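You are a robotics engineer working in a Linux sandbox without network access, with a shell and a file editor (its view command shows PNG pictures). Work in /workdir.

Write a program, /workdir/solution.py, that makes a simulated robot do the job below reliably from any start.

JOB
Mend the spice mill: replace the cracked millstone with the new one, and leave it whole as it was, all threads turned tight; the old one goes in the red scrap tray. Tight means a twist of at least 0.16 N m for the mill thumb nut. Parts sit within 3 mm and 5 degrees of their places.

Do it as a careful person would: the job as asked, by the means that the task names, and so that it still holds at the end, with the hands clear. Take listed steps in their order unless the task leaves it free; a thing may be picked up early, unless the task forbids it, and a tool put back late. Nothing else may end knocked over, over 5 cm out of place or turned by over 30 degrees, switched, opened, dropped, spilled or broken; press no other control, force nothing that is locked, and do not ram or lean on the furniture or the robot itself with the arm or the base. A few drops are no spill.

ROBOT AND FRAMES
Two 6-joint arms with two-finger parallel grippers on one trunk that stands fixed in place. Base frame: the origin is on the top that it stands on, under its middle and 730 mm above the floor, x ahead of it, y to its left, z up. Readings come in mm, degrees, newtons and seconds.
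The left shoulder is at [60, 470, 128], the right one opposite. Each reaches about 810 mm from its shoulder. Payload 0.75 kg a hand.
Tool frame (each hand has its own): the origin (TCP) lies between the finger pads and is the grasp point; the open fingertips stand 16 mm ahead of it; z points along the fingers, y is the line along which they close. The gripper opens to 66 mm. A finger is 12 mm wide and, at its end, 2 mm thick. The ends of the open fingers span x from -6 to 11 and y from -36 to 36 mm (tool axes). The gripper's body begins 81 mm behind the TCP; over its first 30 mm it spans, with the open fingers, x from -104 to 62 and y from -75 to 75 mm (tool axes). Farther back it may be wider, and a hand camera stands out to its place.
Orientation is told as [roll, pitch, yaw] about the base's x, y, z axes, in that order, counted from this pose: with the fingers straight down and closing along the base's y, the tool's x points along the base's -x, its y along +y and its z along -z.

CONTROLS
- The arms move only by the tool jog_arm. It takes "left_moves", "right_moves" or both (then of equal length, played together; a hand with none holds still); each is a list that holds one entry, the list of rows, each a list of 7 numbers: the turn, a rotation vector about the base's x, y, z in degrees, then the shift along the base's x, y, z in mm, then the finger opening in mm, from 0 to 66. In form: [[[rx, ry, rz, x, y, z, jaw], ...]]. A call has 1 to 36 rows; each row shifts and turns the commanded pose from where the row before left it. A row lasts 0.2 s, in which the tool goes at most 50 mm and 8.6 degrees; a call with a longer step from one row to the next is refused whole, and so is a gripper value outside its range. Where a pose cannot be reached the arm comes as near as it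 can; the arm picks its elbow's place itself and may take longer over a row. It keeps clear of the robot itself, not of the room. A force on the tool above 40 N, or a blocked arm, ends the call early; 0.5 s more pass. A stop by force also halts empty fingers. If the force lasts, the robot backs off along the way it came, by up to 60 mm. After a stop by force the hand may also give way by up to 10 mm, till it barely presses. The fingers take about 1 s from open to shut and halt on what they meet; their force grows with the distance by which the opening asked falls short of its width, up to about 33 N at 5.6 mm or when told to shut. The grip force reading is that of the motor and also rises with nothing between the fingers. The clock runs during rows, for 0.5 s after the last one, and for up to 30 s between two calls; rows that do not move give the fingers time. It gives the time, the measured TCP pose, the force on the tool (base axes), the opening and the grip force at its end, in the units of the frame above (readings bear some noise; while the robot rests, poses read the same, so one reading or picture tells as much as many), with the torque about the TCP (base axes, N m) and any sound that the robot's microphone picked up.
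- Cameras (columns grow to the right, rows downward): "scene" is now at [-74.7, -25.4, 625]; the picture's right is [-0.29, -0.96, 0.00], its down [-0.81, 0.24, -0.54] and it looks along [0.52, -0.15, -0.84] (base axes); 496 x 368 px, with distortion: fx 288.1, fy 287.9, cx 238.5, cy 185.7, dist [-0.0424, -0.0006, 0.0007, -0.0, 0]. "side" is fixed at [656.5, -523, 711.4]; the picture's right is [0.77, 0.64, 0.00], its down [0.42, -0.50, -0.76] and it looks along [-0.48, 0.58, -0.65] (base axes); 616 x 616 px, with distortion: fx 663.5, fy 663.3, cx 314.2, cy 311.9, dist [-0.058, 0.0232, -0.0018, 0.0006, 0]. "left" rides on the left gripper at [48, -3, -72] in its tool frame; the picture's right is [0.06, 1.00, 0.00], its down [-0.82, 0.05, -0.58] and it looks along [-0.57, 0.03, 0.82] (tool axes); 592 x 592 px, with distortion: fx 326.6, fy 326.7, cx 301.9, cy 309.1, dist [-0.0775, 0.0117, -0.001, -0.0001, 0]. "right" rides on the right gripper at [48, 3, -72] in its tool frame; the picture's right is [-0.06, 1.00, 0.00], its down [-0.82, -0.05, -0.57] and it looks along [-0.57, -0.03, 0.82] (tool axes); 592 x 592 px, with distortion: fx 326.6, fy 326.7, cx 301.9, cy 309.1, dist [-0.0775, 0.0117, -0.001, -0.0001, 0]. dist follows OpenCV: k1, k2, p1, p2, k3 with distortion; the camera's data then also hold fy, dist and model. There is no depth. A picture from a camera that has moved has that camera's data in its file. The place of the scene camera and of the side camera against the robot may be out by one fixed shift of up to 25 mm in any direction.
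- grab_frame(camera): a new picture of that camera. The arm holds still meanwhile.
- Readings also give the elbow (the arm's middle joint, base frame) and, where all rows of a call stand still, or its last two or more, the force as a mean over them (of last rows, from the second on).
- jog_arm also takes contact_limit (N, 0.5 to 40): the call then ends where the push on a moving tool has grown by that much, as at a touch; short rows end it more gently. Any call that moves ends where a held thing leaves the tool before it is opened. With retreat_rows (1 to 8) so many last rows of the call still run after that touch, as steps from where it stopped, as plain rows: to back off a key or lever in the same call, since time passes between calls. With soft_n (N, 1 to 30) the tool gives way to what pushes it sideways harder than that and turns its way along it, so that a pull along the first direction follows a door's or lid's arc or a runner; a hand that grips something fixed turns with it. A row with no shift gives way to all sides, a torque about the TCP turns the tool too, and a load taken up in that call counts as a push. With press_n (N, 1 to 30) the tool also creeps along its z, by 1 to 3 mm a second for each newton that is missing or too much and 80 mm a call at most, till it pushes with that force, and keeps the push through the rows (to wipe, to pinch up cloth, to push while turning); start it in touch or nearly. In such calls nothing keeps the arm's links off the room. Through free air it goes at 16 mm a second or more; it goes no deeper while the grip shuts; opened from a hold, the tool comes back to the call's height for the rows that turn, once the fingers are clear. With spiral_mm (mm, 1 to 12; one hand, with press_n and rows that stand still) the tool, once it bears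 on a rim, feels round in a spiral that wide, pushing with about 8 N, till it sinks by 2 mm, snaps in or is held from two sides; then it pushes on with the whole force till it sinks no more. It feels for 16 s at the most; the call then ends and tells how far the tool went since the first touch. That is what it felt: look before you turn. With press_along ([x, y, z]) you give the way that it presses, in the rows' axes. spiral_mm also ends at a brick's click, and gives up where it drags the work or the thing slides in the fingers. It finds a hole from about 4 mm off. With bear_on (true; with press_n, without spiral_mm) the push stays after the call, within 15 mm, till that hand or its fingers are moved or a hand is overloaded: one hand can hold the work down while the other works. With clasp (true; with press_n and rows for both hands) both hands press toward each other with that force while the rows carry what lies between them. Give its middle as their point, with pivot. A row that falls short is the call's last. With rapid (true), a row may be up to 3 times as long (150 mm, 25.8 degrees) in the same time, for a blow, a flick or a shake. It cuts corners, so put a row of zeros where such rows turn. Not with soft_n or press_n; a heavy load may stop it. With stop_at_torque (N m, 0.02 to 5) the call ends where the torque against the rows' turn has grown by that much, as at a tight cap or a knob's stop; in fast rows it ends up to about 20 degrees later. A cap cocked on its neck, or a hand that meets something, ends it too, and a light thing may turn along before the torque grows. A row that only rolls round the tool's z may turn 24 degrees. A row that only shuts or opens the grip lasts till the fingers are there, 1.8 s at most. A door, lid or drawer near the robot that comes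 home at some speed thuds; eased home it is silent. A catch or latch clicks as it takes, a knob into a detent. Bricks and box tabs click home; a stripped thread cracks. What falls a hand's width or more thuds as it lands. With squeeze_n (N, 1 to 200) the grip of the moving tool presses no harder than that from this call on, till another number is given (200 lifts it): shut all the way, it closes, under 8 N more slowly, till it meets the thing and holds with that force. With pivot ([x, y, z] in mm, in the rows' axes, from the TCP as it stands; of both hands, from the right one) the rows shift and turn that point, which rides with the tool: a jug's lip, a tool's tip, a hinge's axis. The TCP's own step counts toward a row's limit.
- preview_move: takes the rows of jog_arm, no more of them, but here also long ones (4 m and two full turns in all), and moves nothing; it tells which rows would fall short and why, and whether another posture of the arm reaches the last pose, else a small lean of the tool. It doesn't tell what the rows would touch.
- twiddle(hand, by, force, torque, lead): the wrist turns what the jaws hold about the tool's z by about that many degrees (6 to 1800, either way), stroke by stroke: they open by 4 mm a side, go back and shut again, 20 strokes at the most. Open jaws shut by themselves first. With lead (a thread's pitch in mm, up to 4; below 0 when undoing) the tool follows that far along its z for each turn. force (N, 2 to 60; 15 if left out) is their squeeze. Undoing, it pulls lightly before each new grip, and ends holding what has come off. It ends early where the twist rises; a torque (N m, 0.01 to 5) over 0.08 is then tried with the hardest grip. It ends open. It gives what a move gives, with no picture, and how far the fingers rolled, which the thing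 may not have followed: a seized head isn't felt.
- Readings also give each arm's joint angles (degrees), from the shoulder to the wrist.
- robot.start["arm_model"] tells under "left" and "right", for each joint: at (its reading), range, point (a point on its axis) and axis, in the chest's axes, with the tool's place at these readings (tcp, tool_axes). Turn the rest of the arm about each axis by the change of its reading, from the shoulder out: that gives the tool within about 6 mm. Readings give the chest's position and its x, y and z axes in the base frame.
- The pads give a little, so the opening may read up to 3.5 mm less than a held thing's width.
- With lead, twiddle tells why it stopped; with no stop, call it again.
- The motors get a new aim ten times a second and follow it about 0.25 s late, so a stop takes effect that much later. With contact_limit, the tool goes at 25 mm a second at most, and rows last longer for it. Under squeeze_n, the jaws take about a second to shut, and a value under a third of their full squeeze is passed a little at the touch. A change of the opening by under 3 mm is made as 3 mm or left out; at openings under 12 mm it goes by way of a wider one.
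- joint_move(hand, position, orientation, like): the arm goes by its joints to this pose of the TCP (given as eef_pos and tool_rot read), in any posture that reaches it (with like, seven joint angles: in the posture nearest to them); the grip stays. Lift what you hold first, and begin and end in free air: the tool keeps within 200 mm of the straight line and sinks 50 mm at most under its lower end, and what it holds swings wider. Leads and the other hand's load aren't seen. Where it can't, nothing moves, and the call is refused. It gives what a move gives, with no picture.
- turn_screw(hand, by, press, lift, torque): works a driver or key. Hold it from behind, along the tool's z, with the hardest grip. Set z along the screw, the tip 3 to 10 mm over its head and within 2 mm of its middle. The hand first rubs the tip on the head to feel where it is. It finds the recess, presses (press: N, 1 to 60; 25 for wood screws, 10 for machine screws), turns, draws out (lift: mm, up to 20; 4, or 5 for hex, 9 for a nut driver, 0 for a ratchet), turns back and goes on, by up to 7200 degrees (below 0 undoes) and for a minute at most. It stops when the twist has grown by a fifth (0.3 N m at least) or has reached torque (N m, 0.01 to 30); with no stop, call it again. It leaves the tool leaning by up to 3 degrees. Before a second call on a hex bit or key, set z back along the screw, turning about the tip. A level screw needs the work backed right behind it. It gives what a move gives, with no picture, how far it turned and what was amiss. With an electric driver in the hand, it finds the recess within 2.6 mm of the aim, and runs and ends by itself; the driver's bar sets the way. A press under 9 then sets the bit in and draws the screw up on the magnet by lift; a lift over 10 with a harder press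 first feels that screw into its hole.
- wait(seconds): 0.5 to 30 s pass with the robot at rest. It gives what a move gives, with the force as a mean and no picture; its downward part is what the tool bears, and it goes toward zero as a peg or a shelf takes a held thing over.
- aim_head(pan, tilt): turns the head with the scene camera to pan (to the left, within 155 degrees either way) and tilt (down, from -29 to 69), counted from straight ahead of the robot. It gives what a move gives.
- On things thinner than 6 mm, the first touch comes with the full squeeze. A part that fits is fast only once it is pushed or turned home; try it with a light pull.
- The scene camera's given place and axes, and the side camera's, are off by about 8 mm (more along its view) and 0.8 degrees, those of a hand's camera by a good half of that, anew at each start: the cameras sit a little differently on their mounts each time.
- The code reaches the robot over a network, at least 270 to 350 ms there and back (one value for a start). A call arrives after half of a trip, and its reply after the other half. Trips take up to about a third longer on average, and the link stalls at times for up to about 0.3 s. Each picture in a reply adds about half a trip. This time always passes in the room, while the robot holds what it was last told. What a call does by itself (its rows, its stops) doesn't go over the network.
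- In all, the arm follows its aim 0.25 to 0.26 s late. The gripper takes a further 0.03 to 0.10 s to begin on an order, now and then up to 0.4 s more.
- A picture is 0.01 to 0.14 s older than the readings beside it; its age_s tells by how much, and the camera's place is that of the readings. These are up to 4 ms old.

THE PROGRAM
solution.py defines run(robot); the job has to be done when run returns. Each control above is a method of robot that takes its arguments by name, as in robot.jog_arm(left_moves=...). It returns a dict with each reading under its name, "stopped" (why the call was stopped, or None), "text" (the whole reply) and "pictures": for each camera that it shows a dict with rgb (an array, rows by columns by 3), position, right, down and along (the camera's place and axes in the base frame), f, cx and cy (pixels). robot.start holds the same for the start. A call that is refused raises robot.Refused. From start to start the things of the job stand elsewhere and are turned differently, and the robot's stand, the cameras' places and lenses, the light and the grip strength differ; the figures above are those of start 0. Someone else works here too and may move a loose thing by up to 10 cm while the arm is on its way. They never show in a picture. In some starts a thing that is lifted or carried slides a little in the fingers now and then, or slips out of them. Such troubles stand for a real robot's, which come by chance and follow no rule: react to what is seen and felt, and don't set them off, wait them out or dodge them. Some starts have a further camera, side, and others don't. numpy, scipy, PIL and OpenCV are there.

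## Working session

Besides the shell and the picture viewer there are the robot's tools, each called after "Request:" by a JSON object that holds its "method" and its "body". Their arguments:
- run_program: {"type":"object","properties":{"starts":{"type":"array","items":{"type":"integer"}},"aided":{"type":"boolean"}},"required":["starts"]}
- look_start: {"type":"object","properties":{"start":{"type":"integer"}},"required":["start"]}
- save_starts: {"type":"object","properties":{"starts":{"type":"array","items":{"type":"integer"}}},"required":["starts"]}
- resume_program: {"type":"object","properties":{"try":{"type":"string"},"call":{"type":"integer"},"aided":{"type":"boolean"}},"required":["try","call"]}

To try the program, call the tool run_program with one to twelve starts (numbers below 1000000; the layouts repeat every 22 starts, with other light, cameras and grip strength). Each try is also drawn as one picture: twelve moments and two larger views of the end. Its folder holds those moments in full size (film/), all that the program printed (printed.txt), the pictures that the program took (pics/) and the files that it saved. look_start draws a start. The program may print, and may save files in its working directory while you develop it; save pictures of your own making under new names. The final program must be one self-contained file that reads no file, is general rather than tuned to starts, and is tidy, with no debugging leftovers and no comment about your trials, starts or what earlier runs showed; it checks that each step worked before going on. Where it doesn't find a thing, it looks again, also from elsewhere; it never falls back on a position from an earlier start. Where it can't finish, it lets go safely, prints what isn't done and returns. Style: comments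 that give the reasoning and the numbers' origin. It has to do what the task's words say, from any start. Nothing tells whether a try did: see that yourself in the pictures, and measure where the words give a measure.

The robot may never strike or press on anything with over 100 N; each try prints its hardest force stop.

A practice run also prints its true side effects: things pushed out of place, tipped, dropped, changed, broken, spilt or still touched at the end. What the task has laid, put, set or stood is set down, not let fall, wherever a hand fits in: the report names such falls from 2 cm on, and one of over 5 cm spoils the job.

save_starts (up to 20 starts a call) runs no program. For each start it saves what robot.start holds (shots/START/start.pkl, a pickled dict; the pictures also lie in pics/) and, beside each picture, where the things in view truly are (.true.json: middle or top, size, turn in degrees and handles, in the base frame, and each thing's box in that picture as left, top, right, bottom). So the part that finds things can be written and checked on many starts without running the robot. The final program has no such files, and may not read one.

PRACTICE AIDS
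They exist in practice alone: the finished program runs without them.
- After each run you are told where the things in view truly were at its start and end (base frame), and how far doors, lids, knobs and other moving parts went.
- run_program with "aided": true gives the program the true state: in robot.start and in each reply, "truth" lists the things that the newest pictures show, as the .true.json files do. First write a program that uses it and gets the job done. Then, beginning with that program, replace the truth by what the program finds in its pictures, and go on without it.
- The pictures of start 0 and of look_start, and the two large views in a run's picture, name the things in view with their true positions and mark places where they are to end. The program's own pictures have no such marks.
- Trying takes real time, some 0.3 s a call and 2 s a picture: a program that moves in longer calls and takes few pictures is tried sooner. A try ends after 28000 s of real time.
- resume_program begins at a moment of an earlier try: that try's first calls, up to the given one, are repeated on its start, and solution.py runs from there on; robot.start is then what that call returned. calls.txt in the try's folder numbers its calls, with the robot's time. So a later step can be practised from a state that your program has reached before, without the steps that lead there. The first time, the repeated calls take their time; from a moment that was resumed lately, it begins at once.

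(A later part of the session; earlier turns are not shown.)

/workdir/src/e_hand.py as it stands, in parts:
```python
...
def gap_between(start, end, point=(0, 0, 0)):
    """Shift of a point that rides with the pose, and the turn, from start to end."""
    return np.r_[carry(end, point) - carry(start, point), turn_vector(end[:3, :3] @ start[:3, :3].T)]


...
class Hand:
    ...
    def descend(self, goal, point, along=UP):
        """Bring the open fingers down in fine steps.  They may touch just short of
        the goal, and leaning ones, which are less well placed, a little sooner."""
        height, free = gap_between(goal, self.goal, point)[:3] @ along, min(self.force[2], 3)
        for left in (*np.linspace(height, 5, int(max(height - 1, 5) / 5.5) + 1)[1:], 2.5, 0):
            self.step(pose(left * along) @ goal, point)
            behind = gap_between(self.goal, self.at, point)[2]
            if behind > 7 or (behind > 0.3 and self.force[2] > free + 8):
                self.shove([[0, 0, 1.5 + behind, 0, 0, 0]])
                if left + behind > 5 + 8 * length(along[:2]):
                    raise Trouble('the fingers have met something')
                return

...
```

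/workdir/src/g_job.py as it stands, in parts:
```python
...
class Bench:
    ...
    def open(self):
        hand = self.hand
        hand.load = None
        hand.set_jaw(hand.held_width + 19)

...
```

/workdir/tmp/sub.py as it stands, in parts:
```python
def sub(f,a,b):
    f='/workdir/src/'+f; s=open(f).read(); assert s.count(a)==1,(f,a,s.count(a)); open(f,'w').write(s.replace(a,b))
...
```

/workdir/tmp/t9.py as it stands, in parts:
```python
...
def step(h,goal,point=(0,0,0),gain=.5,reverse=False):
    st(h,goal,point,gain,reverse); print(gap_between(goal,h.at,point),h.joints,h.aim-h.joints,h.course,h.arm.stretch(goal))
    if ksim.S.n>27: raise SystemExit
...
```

```bash
cd /workdir; cat src/g_job.py | head -330
```

```text
# --------------------------------------------------------------------------
# The bench: what is where, and how a hand sees, takes and puts a part.
# --------------------------------------------------------------------------

PAD = np.array([2.0, 0.0, 11.0])   # where the pads bear, in the tool frame: they toe in at their tips
CLEAR = SPINDLE_TOP + 16           # a height that passes over the spindle and the crank's knob
LOW = 90.0                         # a height that passes over the parts on the table
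ROLL = 162.0                       # the last joint stops at 170 degrees either way
HEAD = (0, 68)                     # pan and tilt at which the scene camera takes in most of the table


def leaning(place, towards, lean, point=PAD):
    """The tool with its pads at a place, its fingers pointing down and by 'lean' towards a bearing."""
    rotation = turn(-lean * heading(towards + 90)) @ turn(towards * UP) @ FINGERS_DOWN
    return pose(place - rotation @ point, rotation)


class Bench:

    def __init__(self, robot):
        self.robot = robot
        self.hands = [Hand(robot, side) for side in ('left', 'right')]
        self.hand = None          # the hand that is at work
        self.old_stone = Part('cracked millstone', STONE, 42, 52, 29, 26, 200, (163,), 60)
        self.new_stone = Part('new millstone', STONE, 42, 52, 29, 26, 200, (163,), 60)
        self.sleeve = Part('drive sleeve', SLEEVE, 12.4, 85, 44, 20, 200, (154, 93), 60, [(91, 0)])
        self.hood = Part('mill hood', HOOD, 49.8, 33.8, 62, 46, 200, (52,), None, [(90, 0), (137, 0), (180, 0)])
        self.hopper = Part('mill hopper', HOPPER, 28.7, 92, 26, 57.4, 15, (102,), None, [(54, 0), (90, 0), (180, 0)])
        self.crank = Part('mill crank', CRANK, 45, 140.3, 8.5, 26, 200, (151,), 360, [(90, 90), (90, -90)])
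        self.nut = Part('mill thumb nut', NUT, 14.9, 152.8, 9.5, 30, 200, (163,), None, [(90, 0), (180, 0)])
        self.fitted = [self.old_stone, self.sleeve, self.hood, self.hopper, self.crank, self.nut]
        self.parts = self.fitted + [self.new_stone]
        self.mill = None          # the mill as the scene camera first saw it
        self.tray = None
        self.shift = np.zeros(3)  # from the scene camera's places to those noted for the tray and the parts
        self.crank_yaw = None     # the way the crank pointed at first, in the mill's frame
        self.leaflet = None       # for each cell of a ground plan, the distance to the leaflet, below 0 inside
        self.inland = None        # and that to the table's edge
        self.bare = None          # the cells that were bare table at first

    # ---- Seeing from the head ----

    def survey(self):
        """The table as the head sees it, with the arms out of the picture unless they hold a part."""
        for hand in self.hands:
            if not hand.load:
                self.rest(hand)
        return Plan(View(self.robot.grab_frame(camera='scene')['pictures']['scene']))

    def find_things(self):
        """Find the mill, the tray and the new stone, turning the head if need be."""
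        mill = tray = stone = None
        for pan, tilt in (HEAD, (0, 55), (30, 62), (-30, 62), (60, 68), (-60, 68)):
            self.robot.aim_head(pan=pan, tilt=tilt)
            plan = self.survey()
            if (pan, tilt) == HEAD:
                self.leaflet = room_round(plan.leaflet()) - room_round(~plan.leaflet())
                self.inland, self.bare = room_round(plan.top == 0), plan.bare
            mill = mill or plan.find(self.mill_shape([self.crank]), 'brass', 70, 52, range(0, 90, 15))
            tray = tray or plan.find(TRAY, 'red', 15, 78, range(0, 180, 15))
            stone = stone or plan.find(STONE, 'white', 25, 42, (0, 20, 40))
            if mill and tray and stone:
                break
        else:
            raise Trouble('the mill, the tray or the new stone is not in view')
        if (pan, tilt) != HEAD:
            self.robot.aim_head(pan=HEAD[0], tilt=HEAD[1])
        dbg('scene', mill.at[:3, 3], mill.support, tray.at[:3, 3], tray.support, stone.at[:3, 3], stone.support)
        self.mill, self.tray, self.new_stone.at = mill.at, flat(tray.at), flat(stone.at)

    def spot_costs(self, hand, spots, mill):
        """How ill each place suits an arm.  It should be near the mill and in easy reach, and the
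        arm and its way there should keep the gripper's 130 mm from the leaflet and the mill."""
        shoulder = hand.arm.shoulder * [1, 1, 0]
        reach, arm, way = length(spots - shoulder), *(np.linspace(end, spots, 12) for end in (shoulder, mill))
        tall = np.minimum(self.leaflet[cell_of(arm)].min(0), self.leaflet[cell_of(way[4:])].min(0))
        lacks = [(3, 110 - self.inland[cell_of(spots)]), (10, reach - 480), (10, 130 - tall),
                 (20, 145 - length(arm - mill).min(0)), (3, 230 - length(way - shoulder).min(0))]
        cost = (length(spots - mill) + abs(reach - 350) + 2 * self.effort(hand) + 80 * (hand is not self.hand)
                + sum(weight * np.maximum(0, lack) for weight, lack in lacks))
        # The waist stops at 175 degrees, so places right behind the shoulder are out.
        return np.where((reach < 200) | (reach > 560) | (spots[:, 0] < shoulder[0] - 0.8 * reach), np.inf, cost)

    def free_spot(self, part, hands):
        """One of these hands, and for it a place with bare table for the part and
        the fingers round it.  The place is as the scene camera has it."""
        room, need = room_round(~self.survey().bare), max(part.radius + 22, 58)
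        mill, ground = self.hand.mill[:3, 3] - self.shift, GROUND + self.shift
        under_post = np.clip(ground, post_at(400) * [1, 0, 0], 0)
        spots = GROUND[(room > need - 15) & (length(ground - under_post) > BERTH) & (length(GROUND - mill) < 600)]
        best = np.inf, None, None
        for hand in hands if len(spots) else ():
            costs = self.spot_costs(hand, spots, mill) + 30 * np.maximum(0, need - room[cell_of(spots)])
            # The best few are tried with the gripper's own shape.
            for _ in range(20):
                cost, spot = costs.min(), spots[costs.argmin()]
                if cost >= best[0]:
                    break
                at = part.shape.laid(spot + self.shift, 0, bearing(spot - hand.arm.shoulder))
                goal = self.grasp(part, at, self.lean(part, spot, arm=hand.arm), arm=hand.arm)
                cost += 15 * self.crowding(goal, part.opening, part) + 300 * (not hand.gets_to(goal))
                best = (cost, hand, spot) if cost < best[0] else best
                costs[length(spots - spot) < 20] = np.inf
        if not best[1]:
            raise Trouble('there is no free place on the table')
        dbg(' spot', best[1].side, best[2], room[cell_of(best[2])], best[0])
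        return best[1:]

    # ---- Seeing from the hand ----

    def mill_shape(self, without=()):
        return Shape([BASE] + [(part.shape, part.on_mill) for part in self.fitted if part not in without], 163)

    def see_fingers(self, view):
        """The fingers in the hand's picture tell how its camera sits.  Their cut-outs
        also fit fairly well, so the search goes on until nearly every edge point fits."""
        hand, fingers = self.hand, Fingers(self.hand.width)
        view.blinds = []
        shifts = itertools.product((0, -4, 4, -8, 8), (0, -4, 4, -8, 8), (0, -7, 7, -14, 14))
        for shift in sorted(shifts, key=lambda shift: length(np.divide(shift, (1, 1, 2)))):
            fit = view.refine(fingers, pose(view.at[:3, :3] @ shift) @ hand.at, hand.at,
                              (6, 6, 6, 0.7, 0.7, 0.7), reaches=(14, 7, 3, 2))
            if fit.support > 0.92:
                dbg(' fingers', gap_between(hand.at, fit.at), fit.support)
                hand.learn(view, fingers, fit, hand.tool_for, (0.3, 0.3, 0.4, 0.15, 0.15, 0.15))
                break
        view.blinds = [(fingers, hand.at)]
        return fit.support > 0.92

    def see_mill(self, view, doubt=3.0, without=()):
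        """Fit the mill, expected within about 'doubt' mm, and learn from it."""
        hand, shape = self.hand, self.mill_shape(without)
        doubts = (doubt,) * 2 + (min(doubt, 15),) + (min(1 + doubt / 5, 4),) * 2 + (1 + doubt / 2,)
        fit = max((view.find(shape, raised(hand.mill, lift), doubts, 2.5 * doubt, (0, -20, 20) if doubt > 20 else (0,))
                   for lift in ((0, -15, 15) if doubt > 10 else (0,))), key=lambda fit: fit.score)
        if doubt > 10 and fit.support < 0.65:
            fit = view.settle(shape, fit, hand.mill, doubts, 90 * UP)
        dbg(' mill', gap_between(hand.mill, fit.at, 150 * UP), fit.support, fit.count, tru('spice mill base'))
        # A true fit has 0.55 to 0.9 of its points on edges, a chance one under 0.35.
        if fit.support < (0.55 if doubt > 10 else 0.45) or fit.count < 40:
            return False
        moved = length(gap_between(hand.mill, fit.at)[[0, 1, 5]])
        if hand.trained and moved > 3:
            hand.loosen(moved)
        hand.learn(view, shape, fit, hand.mill_for, (0.3, 0.3, 0.5, 0.2, 0.2, 0.3))
        return True

    def seek_mill(self, view, doubt, without=()):
        """Fit the mill, searching wider if need be.  A held hood can hide all but some
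        50 of its 700 edge points; if these give no fit, the look before has to do."""
        hidden = self.hand.load and len(view.outline(self.mill_shape(), self.hand.mill)[0]) < 100
        if not any(self.see_mill(view, wider, without) or hidden for wider in sorted({doubt, 15, 45})):
            raise Trouble('the mill is not in view')

    def see_part(self, view, part, guess, within, yaws=(0,), blinds=(), slant=3, least=0.6):
        doubt = (max(within, 2),) * 2 + (1 + slant, slant, slant, 8 if len(yaws) == 1 else 180)
        fit = view.find(part.shape, guess, doubt, within, yaws, blinds, tries=4)
        fit = view.settle(part.shape, fit, guess, doubt, part.hold * UP, blinds)
        dbg(' part', part.name, fit.at[:3, 3], gap_between(guess, fit.at), fit.support, fit.count, tru(part.name))
        return fit if fit.support > least and fit.count > 30 else None

    def see_on_mill(self, view, part, yaws=(0,)):
        """Measure how a part sits on the mill.  One picture gives depth to 1.5 mm only, and
        less for the white stone, so the part is fitted again at just the height of its seat.
        That fit counts unless the free one is elsewhere and clearly better."""
        mill, blinds = self.hand.mill, [(self.mill_shape([part]), self.hand.mill)]
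        fit = self.see_part(view, part, mill @ part.on_mill, 3, yaws, blinds, least=0.5)
        if fit and part is not self.nut:
            near, droop = abs(fit.at[2, 3] - part.seat) < 3.5, 4 if part is self.crank else 0.3
            level = raised(flat(fit.at) if near else upright(mill[:3, 3], yaw_of(fit.at)), part.seat)
            pinned = view.refine(part.shape, fit.at if near else level, level, (3, 3, 0.2, droop, droop, 8), blinds)
            fit = pinned if near or pinned.score > fit.score - 0.05 else fit
        if fit:
            part.on_mill = inverse(mill) @ fit.at
        return fit

    def see_load(self):
        """Look, and measure how the held part sits in the fingers; it may have slid in them."""
        hand, part = self.hand, self.hand.load
        view, doubt, fits = hand.look(), (3, 3, 3, 6, 6, 6), []
        # The fingers centre what they hold.
        guess = hand.at @ pose([0, -carry(hand.grip, hand.handle)[1], 0]) @ hand.grip
        for slide, (swing, spin) in itertools.product(np.arange(0, part.shape.height - part.hold + 4, 6),
                                                      ((0, 0), (10, 0), (-10, 0), (0, 12), (0, -12))):
            start = nudged(guess, np.r_[-slide * guess[:3, 2], swing * hand.at[:3, 1] + spin * guess[:3, 2]],
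                           carry(hand.at, PAD))
            fit = view.refine(part.shape, start, start, doubt, reaches=(12, 6, 2.5))
            fits.append(view.settle(part.shape, fit, start, doubt, hand.handle))
            if fits[-1].support > 0.72:
                break
        fit = max(fits, key=lambda fit: fit.score)
        dbg(' load', part.name, gap_between(guess, fit.at), fit.support, fit.count, (inverse(hand.at) @ fit.at)[:3, 3], np.degrees((inverse(hand.at) @ fit.at)[:2, 2]), tru(part.name), len(fits))
        if fit.support < 0.55:
            raise Trouble(f'the {part.name} is not in the hand')
        hand.grip, hand.held_width = inverse(hand.at) @ fit.at, hand.width
        view.blinds.append((part.shape, fit.at))
        return view

    # ---- Getting about ----

    def rest(self, hand):
        """Straight ahead of its shoulder and high up, an arm is out of the way and out of the picture."""
        goal = hand.arm.stance(hand.arm.shoulder * [1, 1, 0] + [330, 0, 320], np.zeros(3))
        if length(hand.at[:2, 3] - goal[:2, 3]) > 60:
            hand.go(hand.arm.above(hand.at, max(0, 320 - hand.at[2, 3])))
            hand.go(goal)

    def underside(self, at):
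        """The height of the lowest point of the fingers and their load."""
        hand = self.hand
        tips = carry(at, [0, 0, 20])[2]
        return min(tips, hand.load.shape.foot(at @ hand.grip)[2] - 2) if hand.load else tips

    def crowding(self, at, opening, part=None, room=(3, 14)):
        """By how many mm in all the gripper at this pose lacks the room that is wanted round its fingers
        and round its body; an overlap counts threefold.  The part that it is after does not count."""
        fingers = Fingers(opening).hull()
        points, wanted = carry(at, np.vstack([fingers, GRIPPER])), np.repeat(room, [len(fingers), len(GRIPPER)])
        things = [(self.mill_shape([part]), self.hand.mill), (WALLS, self.tray), (POST, np.eye(4))]
        things += [(FOOT, pose(hand.arm.shoulder * [1, 1, 0])) for hand in self.hands]
        things += [(other.shape, other.at) for other in self.parts if other not in (part, *self.fitted)]
        gaps = [shape.gaps(carry(inverse(place), points)) for shape, place in things]
        # The leaflet stands like a tent, its faces leaning in by more than 1 in 4.
        gaps += [self.leaflet[cell_of(points - self.shift)] + points[:, 2] / 4,
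                 np.r_[wanted[:len(fingers)], points[len(fingers):, 2]]]
        return sum(max(0, (wanted - gap).max()) + 2 * max(0, -gap.min()) for gap in gaps)

    def travel(self, goal):
        """Up, then across to above the goal, then down to it."""
        hand = self.hand
        start, end = hand.at[:3, 3], goal[:3, 3]
        if length((end - start)[:2]) > 30 or length(gap_between(hand.at, goal)[3:]) > 20:
            way = np.linspace(start, end, 20)
            berth = 150 + 100 * max(length(at[:2, 2]) for at in (hand.at, goal))   # a leaning hand needs more
            level = CLEAR if length((way - hand.mill[:3, 3])[:, :2]).min() < berth else LOW
            if self.underside(hand.at) < level - 8:
                hand.go(hand.arm.above(hand.at, level - self.underside(hand.at)), pace=20)
            hand.go(hand.arm.above(goal, max(0, level - self.underside(goal))))
        if abs(gap_between(hand.goal, goal)).max() > 0.1:
            hand.go(goal, pace=25)

    def approach(self, goal, point):
        """Come to rest in free air at this pose, slantwise from above, so that
        all joints have taken up their slack and none has to come back."""
        hand = self.hand
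        self.travel(hand.aside(raised(goal, 48), 14))
        hand.go(hand.aside(raised(goal, 16), 4), pace=12)
        for height, share, gain in ((8, 1.5, 0.9), (3, 0.4, 0.6), (0, 0, 0.5)):
            hand.step(hand.aside(raised(goal, height), share), point, gain)
        dbg(' approach', gap_between(goal, hand.at, point))

    def look_at(self, place, height, roll=0.0):
        """A picture with this place about in the middle of the part below the fingers;
        from higher up or farther back if something is in the gripper's way."""
        arm, options = self.hand.arm, []
        for up, back in sorted(itertools.product((0, 30, 60, 100), (0, 35, 70)), key=sum):
            point = np.array([-15 - back, 0, height + up])
            goal = arm.stance(place, point, arm.lean_for([place + 15 * UP], point + [15, 0, 0]), roll)
            options.append((self.crowding(goal, self.hand.jaw, room=(12, 7)), goal))
            if options[-1][0] < 1:
                break
        self.travel(min(options, key=lambda option: option[0])[1])
        return self.hand.look()

    def overlook(self, roll=0.0, height=135.0):
        return self.look_at(carry(self.hand.mill, 90 * UP), height, roll)

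    def find_mill(self):
        """Look at the mill from above; if it has been moved, search wider and from other sides."""
        self.hand.jaw = OPEN
        for roll, height, doubt in ((0, 135, 4), (0, 165, 15), (0, 165, 45), (60, 165, 45), (-60, 165, 45)):
            view = self.overlook(roll, height)
            if self.see_mill(view, doubt):
                if doubt > 10:
                    view = self.overlook()
                    self.see_mill(view)
                return view
        raise Trouble('the mill is not in view')

    def train(self):
        """Look at the mill from four sides with three openings, to learn the hand's offsets."""
        hand, fingers_seen = self.hand, False
        unknown = [self.crank] if self.crank_yaw is None else []
        hand.expect_mill(self.mill)
        for roll, height, opening, doubt in ((0, 160, 30, 15), (65, 145, 50, 5), (-65, 145, 66, 5), (0, 130, 66, 3)):
            hand.jaw = opening
            view = self.overlook(roll, height)
            fingers_seen |= self.see_fingers(view)
            self.seek_mill(view, doubt, unknown)
        if not fingers_seen:
            raise Trouble('the fingers cannot be made out')
        if length((hand.mill - self.mill)[:2, 3]) > 45:
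            # The mill itself has been moved since the head saw it.
            shape = self.mill_shape([self.crank])
            fit = self.survey().view.find(shape, hand.mill, (25, 25, 15, 1.5, 1.5, 5), 40, tries=5)
            self.mill = fit.at if fit.support > 0.5 else hand.mill
        hand.trained, hand.scene_shift = True, (hand.mill - self.mill)[:3, 3] * [1, 1, 0]
        dbg(' state', hand.state)

    def effort(self, hand, *places):
        """A hand's way to the farthest of the mill and these places; far more if the leaflet stands in it."""
        ways = [np.linspace(hand.arm.shoulder, place, 30) for place in (self.mill[:3, 3], *places)]
        return max(length((way[-1] - way[0])[:2]) + 1000 * (self.leaflet[cell_of(way)].min() < 30) for way in ways)

    def nearest(self, *places):
        return min(self.hands, key=lambda hand: self.effort(hand, *places))

    def use(self, hand):
        """Work on with this hand; the other one goes to rest."""
        if self.hand and self.hand.load:
            return
        if hand is not self.hand:
            if self.hand:
                self.rest(self.hand)
            self.hand = hand
            dbg('USE', hand.side)
            if hand.trained:
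                hand.loosen(4)
                self.find_mill()
        if not hand.trained:
            self.train()
        # The two hands' ideas of a place differ by some centimetres.
        change, self.shift = pose(hand.scene_shift - self.shift), hand.scene_shift
        self.tray = change @ self.tray
        for part in self.parts:
            part.at = change @ part.at

    # ---- Taking ----
```

```bash
cd /workdir; cat src/g_job.py | tail -n +331; cat src/h_astray.py
```

```text
    def pad(self, part):
        """The nut is held on the roll axis, so that it can be turned."""
        return PAD - [1.2, 0, 0] if part is self.nut else PAD

    def grasp(self, part, at, lean, side=0.0, arm=None):
        """The tool's pose for holding a part that has this pose.  It is turned by 'side'
        from the crank's arm, or for the other parts from the way out from the shoulder."""
        # Fingers that lean far dip one corner of their tips, so they go a little higher.
        place = carry(at, (part.hold + max(0, lean - 25) / 8) * UP)
        towards = yaw_of(at) if part is self.crank else bearing(place - (arm or self.hand.arm).shoulder)
        goal = leaning(place, towards + side, lean, self.pad(part))
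        return nudged(goal, np.r_[0, 0, 0, np.degrees(np.cross(UP, at[:3, 2]))], place)

    def sides(self, part):
        """The sides from which a part can be taken, the best first.  The fingers take
        the crank along its arm, or as far off as keeps the last joint off its stop at the mill."""
        if part is not self.crank:
            return sorted(range(-120, 121, 30), key=abs)
        mill = self.hand.mill
        roll = bearing(mill[:3, 3] - self.hand.arm.shoulder) - yaw_of(mill) - self.crank_yaw
        return [side for side in sorted(range(-30, 31, 5), key=abs) if abs(wrap(roll - side)) < 153]

    def lean(self, part, *places, arm=None):
        """The lean at which an arm can take a part over the spindle and to these places."""
        over = carry(self.hand.mill, (SPINDLE_TOP + part.hold + 55) * UP)
        places = [over] + [place * [1, 1, 0] + (part.hold + 80) * UP for place in places]
        return 0 if part in (self.nut, self.crank) else (arm or self.hand.arm).lean_for(places, PAD)

    def hover(self, part):
        """How far above the grasp the fingertips are well over the part's top."""
        return part.shape.height - part.hold + 13

    def close(self, part, at, squeeze=None, handle=None, width=None):
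        hand = self.hand
        hand.set_jaw(0, squeeze_n=squeeze or part.squeeze)
        dbg(' close', part.name, gap_between(hand.goal, hand.at), hand.width, hand.reply[hand.side + '_grip_force'])
        if not -4.5 < hand.width - (width or part.width) < 2:
            raise Trouble(f'the fingers did not close on the {part.name}')
        hand.load, hand.grip, hand.held_width = part, inverse(hand.at) @ at, hand.width
        hand.handle = part.hold * UP if handle is None else handle

    def open(self):
        hand = self.hand
        hand.load = None
        hand.set_jaw(hand.held_width + 19)

    def lose(self, part, at):
        """Note that a part is no longer where it was thought to be."""
        if part in self.fitted:
            self.fitted.remove(part)
        part.lost, part.at, part.hand = True, flat(at), None

    def check_on_mill(self, part):
        """Look from where the hand is, and measure the mill and this part on it."""
        view = self.hand.look()
        if not self.see_mill(view):
            self.find_mill()
            raise Trouble('the mill has moved')
        if not self.see_on_mill(view, part):
            self.lose(part, self.hand.mill @ part.on_mill)
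            raise Trouble(f'the {part.name} is not in its place')

    def grasp_on_mill(self, part, lean, side):
        hand = self.hand
        hand.jaw = part.opening

        def goal():
            return self.grasp(part, hand.mill @ upright(part.on_mill[:3, 3], yaw_of(part.on_mill)), lean, side)

        self.approach(raised(goal(), self.hover(part)), PAD)
        self.check_on_mill(part)
        if length(gap_between(hand.goal, goal(), PAD)[[0, 1, 5]]) > 7:
            raise Trouble(f'the {part.name} has moved')
        hand.descend(goal(), PAD)
        self.close(part, hand.mill @ part.on_mill)

    def credible(self, view, part, fit):
        """Edges alone also fit the mill, the other parts and the leaflet's drawings.  So a part has
        to be mostly in sight, have its own colour, rest on something, and not be inside anything."""
        if not fit:
            return False
        mill, foot, points = self.mill_shape([part]), part.shape.foot(fit.at), carry(fit.at, part.shape.stuff)
        seen = view.in_sight(points, view.blinds + [(mill, self.hand.mill)])
        if seen.mean() < 0.4 or foot[2] < -12 or self.leaflet[cell_of(foot - self.shift)] < 0:
            return False
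        columns, rows = np.round(view.project(points[seen])).astype(int).T
        tints, (least, most) = view.tints[rows, columns], TINTS[part.shape]
        on_mill = carry(inverse(self.hand.mill), points)
        # The new stone's place is known from the head's picture only, to about 12 mm.
        gaps = np.min([other.shape.gaps(carry(inverse(other.at), points))
                       for other in self.parts if other not in (part, *self.fitted)] + [np.full(len(points), 99)], 0)
        return (((tints > least) & (tints < most)).all(1).mean() > 0.45
                and (mill.solid(on_mill) | (gaps < -12)).mean() < 0.2
                and (foot[2] < 16 or min(gaps.min(), mill.gaps(on_mill).min()) < 6))

    def find_on_table(self, part):
        """Look for a part where it was left, and as far round about as someone may have moved it."""
        hand, place = self.hand, part.at[:3, 3] * [1, 1, 0]
        hand.jaw = OPEN
        view = self.look_at(place + part.shape.height * UP, 120)
        for within in (25, 120):
            fit = self.see_part(view, part, upright(place + 3 * UP, yaw_of(part.at)), within,
                                range(0, part.period or 1, 15), [(self.mill_shape(), hand.mill)], 10)
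            if (fit and within < 50 and fit.support > 0.8) or self.credible(view, part, fit):
                part.at = fit.at
                return
        self.lose(part, part.at)
        raise Trouble(f'the {part.name} is not where it was left')

    def pick_up(self, part, grasp, hover, handle=None, width=None):
        """Take a part from the table; grasp(pose) gives the tool's pose for it."""
        hand, goal = self.hand, grasp(part.at)
        dbg('PICK UP', part.name, hand.arm.posture(goal))
        way = part.at[:3, 2] if handle is None else -goal[:3, 2]
        hand.jaw = min(OPEN, (width or part.width) + 20)
        part.tried.append(goal)
        self.approach(pose(hover * way) @ goal, PAD)
        fit = self.see_part(hand.look(), part, part.at, 6)
        if not fit or length(gap_between(goal, grasp(fit.at), PAD)[:2]) > 8:
            raise Trouble(f'the {part.name} has moved')
        part.at = fit.at
        hand.descend(grasp(part.at), PAD, way)
        self.close(part, part.at, None, handle, width)
        part.tried = []
        hand.rise(15, PAD)
        self.see_load()

    # ---- Putting ----

    def lower(self, at, tight, last, guided=-np.inf):
        """Lower the held part along the z of the pose 'at', slowly near the heights in
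        'tight', down to the height 'last'.  Gives whether something held it up.  Below
        the height 'guided' the mill leads the part, and the hand goes along with that."""
        hand = self.hand
        mouth, line = hand.grip[:3, 3], at @ inverse(hand.grip)
        height, free = hand.goal[2, 3] - line[2, 3], [np.clip(hand.force, -4, 3)]
        while height > last:
            if height < guided:
                drift = gap_between(hand.goal, hand.at, mouth)[:3] * [1, 1, 0]
                sideways = (hand.force - np.median(free[:6], 0)) * [1, 1, 0]
                # The arm gives about a millimetre to the newton; readings stray by 3 N.
                give = 0.4 * sideways * max(0, 1 - 3 / (length(sideways) + 1e-6))
                hand.goal, line = pose(drift) @ hand.goal, pose(drift + give) @ line
            height -= np.clip(min([height - z - 4 for z in tight if height > z - 4.5], default=0), 1.5, 7)
            hand.step(raised(line, height), mouth)
            # A joint may just have stuck; then a little more push sets it going.
            for push in range(5):
                behind = gap_between(hand.goal, hand.at, mouth)[2]
                dbg(' again' if push else ' lower', height, gap_between(hand.goal, hand.at, mouth), fz(hand), hand.hang)
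                if behind > 0.3 and hand.force[2] > np.median(free, 0)[2] + 8 or push == 4:
                    return True
                if behind < 2.5:
                    break
                hand.step(hand.goal, mouth)
            free.append(hand.force)
        return False

    def held_as(self, place, yaw=None, period=None, roll=0.0):
        """The held part's pose upright at a place, with the last joint at 'roll', or as
        nearly so as the wanted yaw, give or take whole periods, allows."""
        hand = self.hand
        natural = (yaw_of(hand.at @ hand.grip) + bearing(place - hand.arm.shoulder)
                   - bearing(hand.at[:3, 1]) + 90 - roll)
        return upright(place, natural + (wrap(yaw - natural, period) if period else 0))

    def bring(self, at):
        """Bring the held part to this pose, in free air."""
        self.approach(at @ inverse(self.hand.grip), self.hand.grip[:3, 3])

    def ease_off(self, share=1.5):
        """Take back the push with which the held part was set down."""
        hand = self.hand
        hand.shove([[0, 0, share * max(0, hand.at[2, 3] - hand.goal[2, 3]), 0, 0, 0]])

    def let_go(self):
        hand, part = self.hand, self.hand.load
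        part.at = hand.at @ hand.grip
        self.open()
        dbg(' opened', gap_between(part.at, hand.at @ hand.grip), tru(part.name))
        hand.rise(10, PAD)
        hand.go(raised(hand.at, self.hover(part) + 5), pace=10)

    def set_down(self, place, floor=0.0):
        """Stand the held part at a place, and see that it stands there."""
        hand, part = self.hand, self.hand.load
        dbg('SET DOWN', part.name, place)
        self.see_load()
        # The table's height is known to 2 mm, which is near enough to let the brittle hopper go unpressed.
        brittle = part is self.hopper
        if self.lower(self.held_as(place * [1, 1, 0]), (floor + 3, floor - 3), floor - (0.5 if brittle else 12)):
            self.ease_off()
        elif not brittle:
            raise Trouble(f'the {part.name} did not touch down')
        dbg(' touched', (hand.at @ hand.grip)[2, 3], tru(part.name))
        if (hand.at @ hand.grip)[2, 3] > floor + 9:
            raise Trouble(f'something is in the way of the {part.name}')
        self.let_go()
        view = hand.look()
        fit = self.see_part(view, part, part.at, 6)
        if not fit:
            self.lose(part, part.at)
            raise Trouble(f'the {part.name} does not stand where it was put')
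        part.at, part.hand = fit.at, hand
        return view


# --------------------------------------------------------------------------
# Parts that have gone astray: finding them, and standing them up again.
# --------------------------------------------------------------------------

KNOB = np.array([66.0, 0.0, 24.5])   # the crank's knob, 20 mm thick, by which it is held when it has fallen over
LEANS = np.arange(-50, 51, 2.5)      # beyond these the gripper's body would be lower than the table


def erecting(grip):
    """The lean at which a part that is held like this stands upright."""
    return np.degrees(np.arctan2(-grip[0, 2], -grip[2, 2]))


class Recovery(Bench):

    def on_spindle(self, part):
        """Whether a part that has gone missing near the mill has dropped onto the spindle."""
        hand = self.hand
        if length((part.at - hand.mill)[:2, 3]) > 110:
            return False
        view = self.overlook()
        self.see_mill(view)
        fits = [self.see_part(view, part, upright(carry(hand.mill, height * UP), yaw_of(part.at)), 5,
                              range(0, part.period or 1, 15), [(self.mill_shape(), hand.mill)], 6, 0.55)
                for height in (part.seat, *part.tight)]
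        fit = max((fit for fit in fits if self.credible(view, part, fit)), key=lambda fit: fit.score, default=None)
        if not fit or length((fit.at - hand.mill)[:2, 3]) > 8 or tilt_of(fit.at) > 15:
            return False
        part.on_mill = inverse(hand.mill) @ fit.at
        self.fitted.append(part)
        self.see_on_mill(view, part)
        return True

    def strays(self, part):
        """Places of things on what was bare table: those that are not known parts first, then the nearest."""
        new = cv2.erode(self.bare.astype(np.uint8), disc(5)) & ~self.survey().bare
        _, _, sizes, middles = cv2.connectedComponentsWithStats(new.astype(np.uint8))
        places = [(GROUND[int(row), int(column)] + self.shift) * [1, 1, 0]
                  for (column, row), size in zip(middles[1:], sizes[1:, 4]) if size > 8]
        known = [other.at[:3, 3] for other in self.parts if other not in (part, *self.fitted)]
        dbg(' strays', places)
        return sorted(places, key=lambda place: (any(length((place - other)[:2]) < 55 for other in known),
                                                 length(place - part.at[:3, 3])))

    def places_to_look(self, part):
        """Places and heights: where it was last, what the head sees, and then what is hidden from the head."""
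        last, mill = part.at[:3, 3] * [1, 1, 0], self.hand.mill[:3, 3]
        yield last, (2,)
        yield from ((place, (2, 20)) for place in self.strays(part)[:3])
        yield mill, (35, 70, 105)
        yield from ((mill + 110 * heading(angle), (2, 35)) for angle in range(0, 360, 90))
        yield self.tray[:3, 3], (4,)
        yield from ((last + 170 * heading(angle), (2,)) for angle in range(0, 360, 60))

    def see_anyhow(self, view, part, place, within, heights):
        """The best fit over all the ways in which the part may lie, flat or propped on something."""
        shape, blinds, trials = part.shape, [(self.mill_shape(), self.hand.mill)], []
        for height, (tilt, spin) in itertools.product(heights, [(0, 0), *part.rests, (20, 0), (45, 0)]):
            bearings = range(0, 360 if 0 < tilt < 180 else part.period or 1, 15)
            guesses = [shape.laid(place + height * UP, tilt, towards, spin) for towards in bearings]
            # A propped part has more freedom to fit by chance, so it has to fit better.
            bias, slant = (0.05, 8) if tilt in (20, 45) else (0, 3)
            doubt = (10, 10, 6, slant, slant, 8)
            for start in view.starts(shape, guesses, within, blinds, 3):
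                fit = view.refine(shape, start, start, doubt, blinds, (10, 5, 2.5))
                if fit.support > 0.35 and self.credible(view, part, fit):
                    trials.append((fit.score - bias, fit, start, doubt, bias))
        best = (0.44, None)   # true fits score 0.47 to 0.87
        for _, fit, start, doubt, bias in sorted(trials, key=lambda trial: -trial[0])[:4]:
            fit = view.settle(shape, fit, start, doubt, part.hold * UP, blinds)
            dbg(' anyhow', part.name, shape.foot(fit.at), tilt_of(fit.at), fit.support, fit.score - bias, fit.count, tru(part.name))
            if fit.score - bias > best[0] and fit.support > 0.62 and self.credible(view, part, fit):
                best = fit.score - bias, fit
        return best[1]

    def search(self, part):
        """Find a part, however it lies: first from afar, then from close by unless it plainly stands upright."""
        for place, heights in self.places_to_look(part):
            if self.effort(self.hand, place) > 620:
                self.use(self.nearest(place))
            hand, cell = self.hand, cell_of(place - self.shift)
            if (self.effort(hand, place) > 750 or length((place - hand.arm.shoulder)[:2]) < 150
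                    or length(place) < 60 or not self.inland[cell]):
                continue
            hand.jaw = OPEN
            fit = self.see_anyhow(self.look_at(place, 170), part, place, 120, heights)
            if fit and fit.support > 0.78 and tilt_of(fit.at) < 5:
                part.at = fit.at
                return
            for roll in (0, 70, -70) if fit else ():
                foot = part.shape.foot(fit.at)
                part.at = fit.at   # so that the hand keeps clear of it
                view = self.look_at(foot, 3 * min(part.radius, 35) + 12, roll)
                close = self.see_anyhow(view, part, foot * [1, 1, 0], 15, (2, foot[2]) if foot[2] > 8 else (2,))
                if close:
                    part.at = close.at
                    return
        raise Trouble(f'the {part.name} is not to be found')

    def easiest(self, options, opening, part, limit):
        """Of some (cost, tool's pose, label), the label of the best that the arm can take up, if any.
        A mm of room that is lacking counts like 2 degrees, and so does a pose that has failed before."""
        hand, best = self.hand, (np.inf, None)
        for cost, goal, label in sorted(options, key=lambda option: option[0]):
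            crowding = self.crowding(goal, opening, part) if cost < best[0] else np.inf
            cost += 2 * crowding + sum(max(0, 50 - length(gap_between(goal, tried))) for tried in part.tried)
            if cost < best[0] and crowding < limit and hand.gets_to(goal):
                cost += 0.04 * abs(hand.arm.posture(goal)[[3, 5]]).sum()
                best = (cost, label) if cost < best[0] else best
        dbg(' easiest', best[0], best[1] if np.size(best[1]) < 3 else '')
        return best[1]

    def handy(self, part, lean, limit):
        """The side from which a part on the table can be taken in the usual way, if there is one."""
        options = [(0.2 * abs(side), self.grasp(part, part.at, lean, side), side) for side in self.sides(part)]
        dbg(' handy', part.name, tilt_of(part.at), len(part.tried), lean, self.crowding(options[0][1], part.opening, part))
        return self.easiest(options, part.opening, part, limit) if tilt_of(part.at) < 20 and len(part.tried) < 3 else None

    def pick_up_anyhow(self, part):
        """Take a part across a level diameter, leaning towards its top as far as is needed to right it."""
        handle, width = (KNOB, 20) if part is self.crank else (part.hold * UP, part.width)

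        def grasp(at, side, lean):
            # An upright or upturned part can be taken from any side; a lying one only along its axis.
            towards = side + (bearing(at[:3, 2]) if lying else 0)
            goal = leaning(carry(at, handle), towards, lean)
            tips = carry(goal, Fingers(width).hull())[:, 2].min()
            return raised(goal, max(0, part.shape.foot(at)[2] + 2.5 - tips))

        lying, options = 20 < tilt_of(part.at) < 160, []
        for side, lean in itertools.product(range(0, 360, 180 if lying else 20), LEANS[::2]):
            goal = grasp(part.at, side, lean)
            # The leans at which it would then stand or lie.  The camera's side of the
            # gripper can dip by 50 degrees, the mount's by 38.
            erect = erecting(inverse(goal) @ part.at)
            cost = min(tilt / 2 + 2 * max(0, needed - 50, -38 - needed) + 0.15 * abs(needed)
                       for tilt, _ in [(0, 0), *part.rests] for needed in (erect - tilt, erect + tilt))
            options.append((cost + 0.15 * abs(lean), goal, (side, lean)))
        way = self.easiest(options, min(OPEN, width + 20), part, 60)
        if way is None:
            raise Trouble(f'the hand cannot get at the {part.name}')
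        self.pick_up(part, lambda at: grasp(at, *way), part.radius + 15, handle, width)

    def set_down_anyhow(self, place):
        """Set the held part down upright, or else on its side as a step towards that."""
        hand, part, options = self.hand, self.hand.load, []
        if length((hand.at - hand.mill)[:2, 3]) < 80:
            hand.rise(CLEAR - self.underside(hand.at), PAD)
        for towards, lean in itertools.product(range(0, 360, 30), LEANS):
            at = leaning(place, towards, lean) @ hand.grip
            at = pose(place - part.shape.foot(at)) @ at
            cost = min(tilt / 2 + 2 * abs(tilt_of(at) - tilt) for tilt, _ in [(0, 0), *part.rests])
            # On its side, it should point a way from which the arm can right it next.
            if tilt_of(at) > 45 and not hand.gets_to(leaning(place + 15 * UP, bearing(at[:3, 2]), -45)):
                cost += 40
            options.append((cost, at @ inverse(hand.grip), at))
        at = self.easiest(options, hand.width + 19, part, 30)
        if at is None:
            raise Trouble(f'there is no way to set the {part.name} down')
        self.bring(raised(at, 18))
        self.see_load()
        dbg('LAY', part.name, tilt_of(at), tilt_of(hand.at @ hand.grip), hand.joints)
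        if not self.lower(at, (3, -3), -14):
            raise Trouble(f'the {part.name} did not touch down')
        self.ease_off()
        self.let_go()

    def retrieve(self, part):
        """Find a lost part, and leave it upright and in a place where it is easily taken.  The
        hand turns it by up to 90 degrees at a time, so one that is upside down takes two goes."""
        if self.hand.load is not part and self.on_spindle(part):
            part.lost = False
        for _ in range(5):
            if not part.lost:
                return
            if self.hand.load is not part:
                self.search(part)
                if not part.awkward and self.handy(part, self.lean(part, part.at[:3, 3]), 15) is not None:
                    part.lost = False
                    return
            place = self.free_spot(part, [self.hand])[1] + self.shift
            if self.hand.load is not part:
                self.pick_up_anyhow(part)
            self.set_down_anyhow(place)
            part.awkward, part.hand = False, self.hand
        raise Trouble(f'the {part.name} cannot be stood up')
```

```bash
cd /workdir; cat tmp/mk.py; cat tmp/harness.py; cat tmp/sub.py; ls runs | tail -5
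```

```text
import sys,glob
src=''.join(open(f).read() for f in sorted(glob.glob('/workdir/src/[a-y]_*.py')))
open('/workdir/solution.py','w').write(src+open('/workdir/tmp/harness.py').read()+''.join(open(f).read() for f in sys.argv[1:]))
compile(open('/workdir/solution.py').read(),'s','exec')


# ---- dev harness ----
import pickle, time, traceback
np.set_printoptions(suppress=True,precision=1,linewidth=250)
class Overtime(BaseException): pass
class Log:
    def __init__(s,robot):
        s.r=robot; s.start=robot.start; s.last=robot.start; s.log=[('start',{},robot.start)]; s.Refused=robot.Refused; s.out=open('out.txt','w'); s.n=0; s.truth={t['name']:t for t in robot.start.get('truth',[])}; s.t0=time.time(); s.wall=0
    def __getattr__(s,n):
        f=getattr(s.r,n)
        def g(**k):
            if s.last['clock']>SIM_CAP or time.time()-s.t0>WALL_CAP: raise Overtime()
            t=time.time(); o=f(**k); s.n+=1; s.wall+=time.time()-t
            s.log.append((n,k,{**o,'wall':time.time()-t,'pictures':{c:{**p,'rgb':cv2.imencode('.png',p['rgb'])[1]} for c,p in o.get('pictures',{}).items()}}))
            if 'left_eef_pos' in o: s.last=o
            if 'truth' in o: s.truth.update({t['name']:t for t in o['truth']})
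            if o.get('stopped'): dbg('STOPPED',o['stopped'])
            if 'heard' in o.get('text',''): dbg('SOUND',[l for l in o['text'].split('\n') if 'heard' in l])
            return o
        return g
    def save(s): dbg('WALL',time.time()-s.t0,'in calls',s.wall,'cpu',time.process_time()); pickle.dump(s.log,open('log.pkl','wb')); s.out.flush()
LOG=None; SIM_CAP=3000; WALL_CAP=12300
def dbg(*a):
    print(f'[{LOG.n} {LOG.last["clock"]:.0f}s]',*[round(float(x),2) if isinstance(x,(float,np.floating)) else x for x in a],file=LOG.out,flush=True)
def fz(h): return np.array(h.reply[h.side+'_wrist_force']).round().astype(int)
def tru(name):
    t=LOG.truth.get(name)
    return '' if not t else 'T'+str([*[int(x) for x in t.get('centre',t.get('top'))],int(t['yaw']),t.get('tilt')]).replace(' ','')
main=run
def run(robot):
    global LOG
    LOG=Log(robot)
    try: main(LOG)
    except (Exception,Overtime): print(traceback.format_exc()[-700:]); dbg(traceback.format_exc()[-1200:])
    finally: LOG.save()
def sub(f,a,b):
    f='/workdir/src/'+f; s=open(f).read(); assert s.count(a)==1,(f,a,s.count(a)); open(f,'w').write(s.replace(a,b))
def cut(f,a,z,b):
    """replace from the start of a up to (not including) z"""
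    f='/workdir/src/'+f; s=open(f).read(); assert s.count(a)==1,(f,a,s.count(a)); i=s.index(a); j=s.index(z,i+1) if z else len(s); open(f,'w').write(s[:i]+b+s[j:])
A,B,C,D,E,F,G,H,I='a_geom.py b_shape.py c_parts.py d_view.py e_hand.py f_scene.py g_job.py h_astray.py i_job.py'.split()
027_start41
027_start42
027_start43
027_start44
027_start45
```

```bash
cd /workdir; for r in $(ls runs | tail -60); do echo -n "$r "; grep WALL runs/$r/out.txt 2>/dev/null | tail -1; done | awk '{print $1,$2,$3,$5,$8,$10}' | column -c 200; cat tmp/dev.py | head -40
```

```text
import sys, glob, pickle, time
sys.path.insert(0,'/workdir/tmp')
from mont import mont
for _f in sorted(glob.glob('/workdir/src/[a-y]_*.py')): exec(compile(open(_f).read(),_f,'exec'))
np.set_printoptions(suppress=True,precision=2,linewidth=190)
def load(run):
    L=pickle.load(open(f'/workdir/runs/{run}/log.pkl','rb'))
    for n,k,o in L:
        for p in o.get('pictures',{}).values():
            if p['rgb'].ndim<3: p['rgb']=cv2.imdecode(p['rgb'],cv2.IMREAD_UNCHANGED)
    return L
def frames(run,cam=None):
    L=load(run); out=[]; last=None
    for i,(n,k,o) in enumerate(L):
        if 'left_eef_pos' in o: last=o
        if n=='grab_frame' and (cam is None or k['camera']==cam): out.append(dict(i=i,cam=k['camera'],pic=o['pictures'][k['camera']],read=last,truth={t['name']:t for t in o.get('truth',[])}))
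    return out
def overlay(v,items,zoom=2,crop=None,rot=True):
    im=cv2.resize(v.rgb,None,fx=zoom,fy=zoom,interpolation=cv2.INTER_CUBIC); allp=[]
    for it in items:
        shape,at=it[:2]; P,T=v.outline(shape,at,it[2] if len(it)>2 else ())
        if len(P)==0: continue
        px,n=v.across(P,T,at); off,w=v.steps_across(px,n,2.5); ok=((abs(off)<1)&(w>.2)).any(1); allp.append(px)
        for p,o in zip(px,ok): cv2.circle(im,tuple(np.round(((p+.5)*zoom-.5)*8).astype(int)),8,(0,255,0) if o else (255,0,255),-1,cv2.LINE_AA,3)
    if crop and allp:
        a=np.vstack(allp); c=(a.min(0)+a.max(0))/2; h=min(295,max(60,(a.max(0)-a.min(0)).max()/2+crop)); c=np.clip(c,h,v.size-h); x0,y0=((c-h)*zoom).astype(int); n=int(2*h*zoom); im=im[max(y0,0):y0+n,max(x0,0):x0+n]
    return np.ascontiguousarray(im[::-1,::-1]) if rot else im
import json
def shot(s):
    T={}
    for f in glob.glob(f'/workdir/shots/{s%22}/pics/*.true.json')+glob.glob(f'/workdir/shots/{s}/pics/*.true.json'):
        d=json.load(open(f)); d=d if isinstance(d,list) else d.get('things',d)
        for t in d: T[t['name']]=t
    return pickle.load(open(f'/workdir/shots/{s}/start.pkl','rb')),T
SHOTS=sorted(int(p.split('/')[-1]) for p in glob.glob('/workdir/shots/*'))bash: column: command not found
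```

```bash
cd /workdir; python3 - <<'EOF'
exec(open('tmp/sub.py').read())
sub(E,"""            behind = gap_between(self.goal, self.at, point)[2]
            if behind > 7 or (behind > 0.3 and self.force[2] > free + 8):
""","""            if gap_between(self.goal, self.at, point)[2] > 7 and self.force[2] < free + 4:
                self.step(self.goal, point)   # without a push, it may only be a joint that has turned back
            behind = gap_between(self.goal, self.at, point)[2]
            if behind > 7 or (behind > 0.3 and self.force[2] > free + 8):
""")
EOF
python3 tmp/mk.py; python3 tmp/names.py; cd tmp; (timeout 500 python3 ksim.py all 50,73,77,93 2>&1 | tail -12) & (timeout 500 python3 ksim.py plain 0,2,13 2>&1 | tail -8; timeout 200 python3 ksim.py all 1,5 2>&1 | tail -5); wait
```

```text
undefined set()
attrs set()
unused set()
0 L0 ok 1389s   
2 L2 ok 1421s   
13 L13 ok 1348s   
50 L10 ok 1658s  ['move sleeve [322. 223.] @474'] ['drive sleeve has moved']
73 L13 ok 1613s  ['move lstone [103. -67.] @386', 'slip l hood [312.  18.] 0 @645'] ['new millstone has moved', 'held thing left tool']
77 L17 ok 1492s   
93 L13 ok 1619s   
1 L1 ok 1401s  ['move l hood [231. 349.] @512'] ['mill hood has moved']
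5 L5 ok 2064s  ['slip mb nut [  -6. -169.] 90 @79', 'slip hopper [  15. -209.] 90 @265', 'move sleeve [236.  48.] @583', 'slip hopper [ -64. -238.] 90 @761'] ['held thing left tool x2', 'drive sleeve has moved', 'held thing left tool']
```

```bash
cd /workdir; for r in $(ls runs | tail -50); do echo "$r $(grep WALL runs/$r/out.txt 2>/dev/null | tail -1 | awk '{print $1,$2,$4,$7,$9}')"; done
```

```text
021_start13 
021_start14 
021_start15 
021_start2 
021_start3 
021_start5 
021_start7 
021_start9 
022_start22 
022_start23 
022_start24 
022_start25 
022_start26 
022_start27 
022_start28 
022_start29 
022_start30 
022_start31 
022_start32 
022_start33 
023_start13 
024_start0 
024_start1 
024_start2 
024_start4 
025_start10 [755 2215s] 9830.48 8924.72 858.86
025_start11 [281 690s] 3358.07 3312.28 44.57
025_start13 [1044 1969s] 10016.54 9594.18 389.34
025_start15 [1017 1764s] 8968.65 8727.5 234.1
025_start16 [1085 1957s] 10014.75 9691.51 311.91
025_start17 [1026 1886s] 10011.93 9708.12 295.34
025_start18 [866 1474s] 7510.47 7342.82 162.92
025_start19 [1151 2133s] 10002.03 9637.41 349.76
025_start3 [934 1655s] 8754.01 8509.48 235.91
025_start4 [710 1400s] 6111.62 5880.26 211.13
025_start5 [657 1095s] 5384.15 5285.11 86.55
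025_start8 [1086 1961s] 10001.91 9696.99 287.84
026_start0 [254 9s] 582.88 580.65 3.32
027_start34 [876 1500s] 8269.32 8081.61 168.43
027_start35 [876 1541s] 8571.85 8379.55 178.97
027_start36 [844 1468s] 8066.37 7856.94 185.22
027_start37 [832 1470s] 8006.58 7833.94 149.38
027_start38 [841 1452s] 7916.49 7758.92 144.27
027_start39 [1066 2909s] 12337.96 11117.66 1187.7
027_start40 [822 1430s] 7907.32 7747.81 140.45
027_start41 [846 1526s] 8295.4 8134.67 143.7
027_start42 [1091 2262s] 10139.21 9661.84 456.02
027_start43 [875 1498s] 8252.26 8085.84 152.33
027_start44 [911 1627s] 8606.84 8376.1 202.1
027_start45 [816 1352s] 7552.07 7387.66 148.97
```

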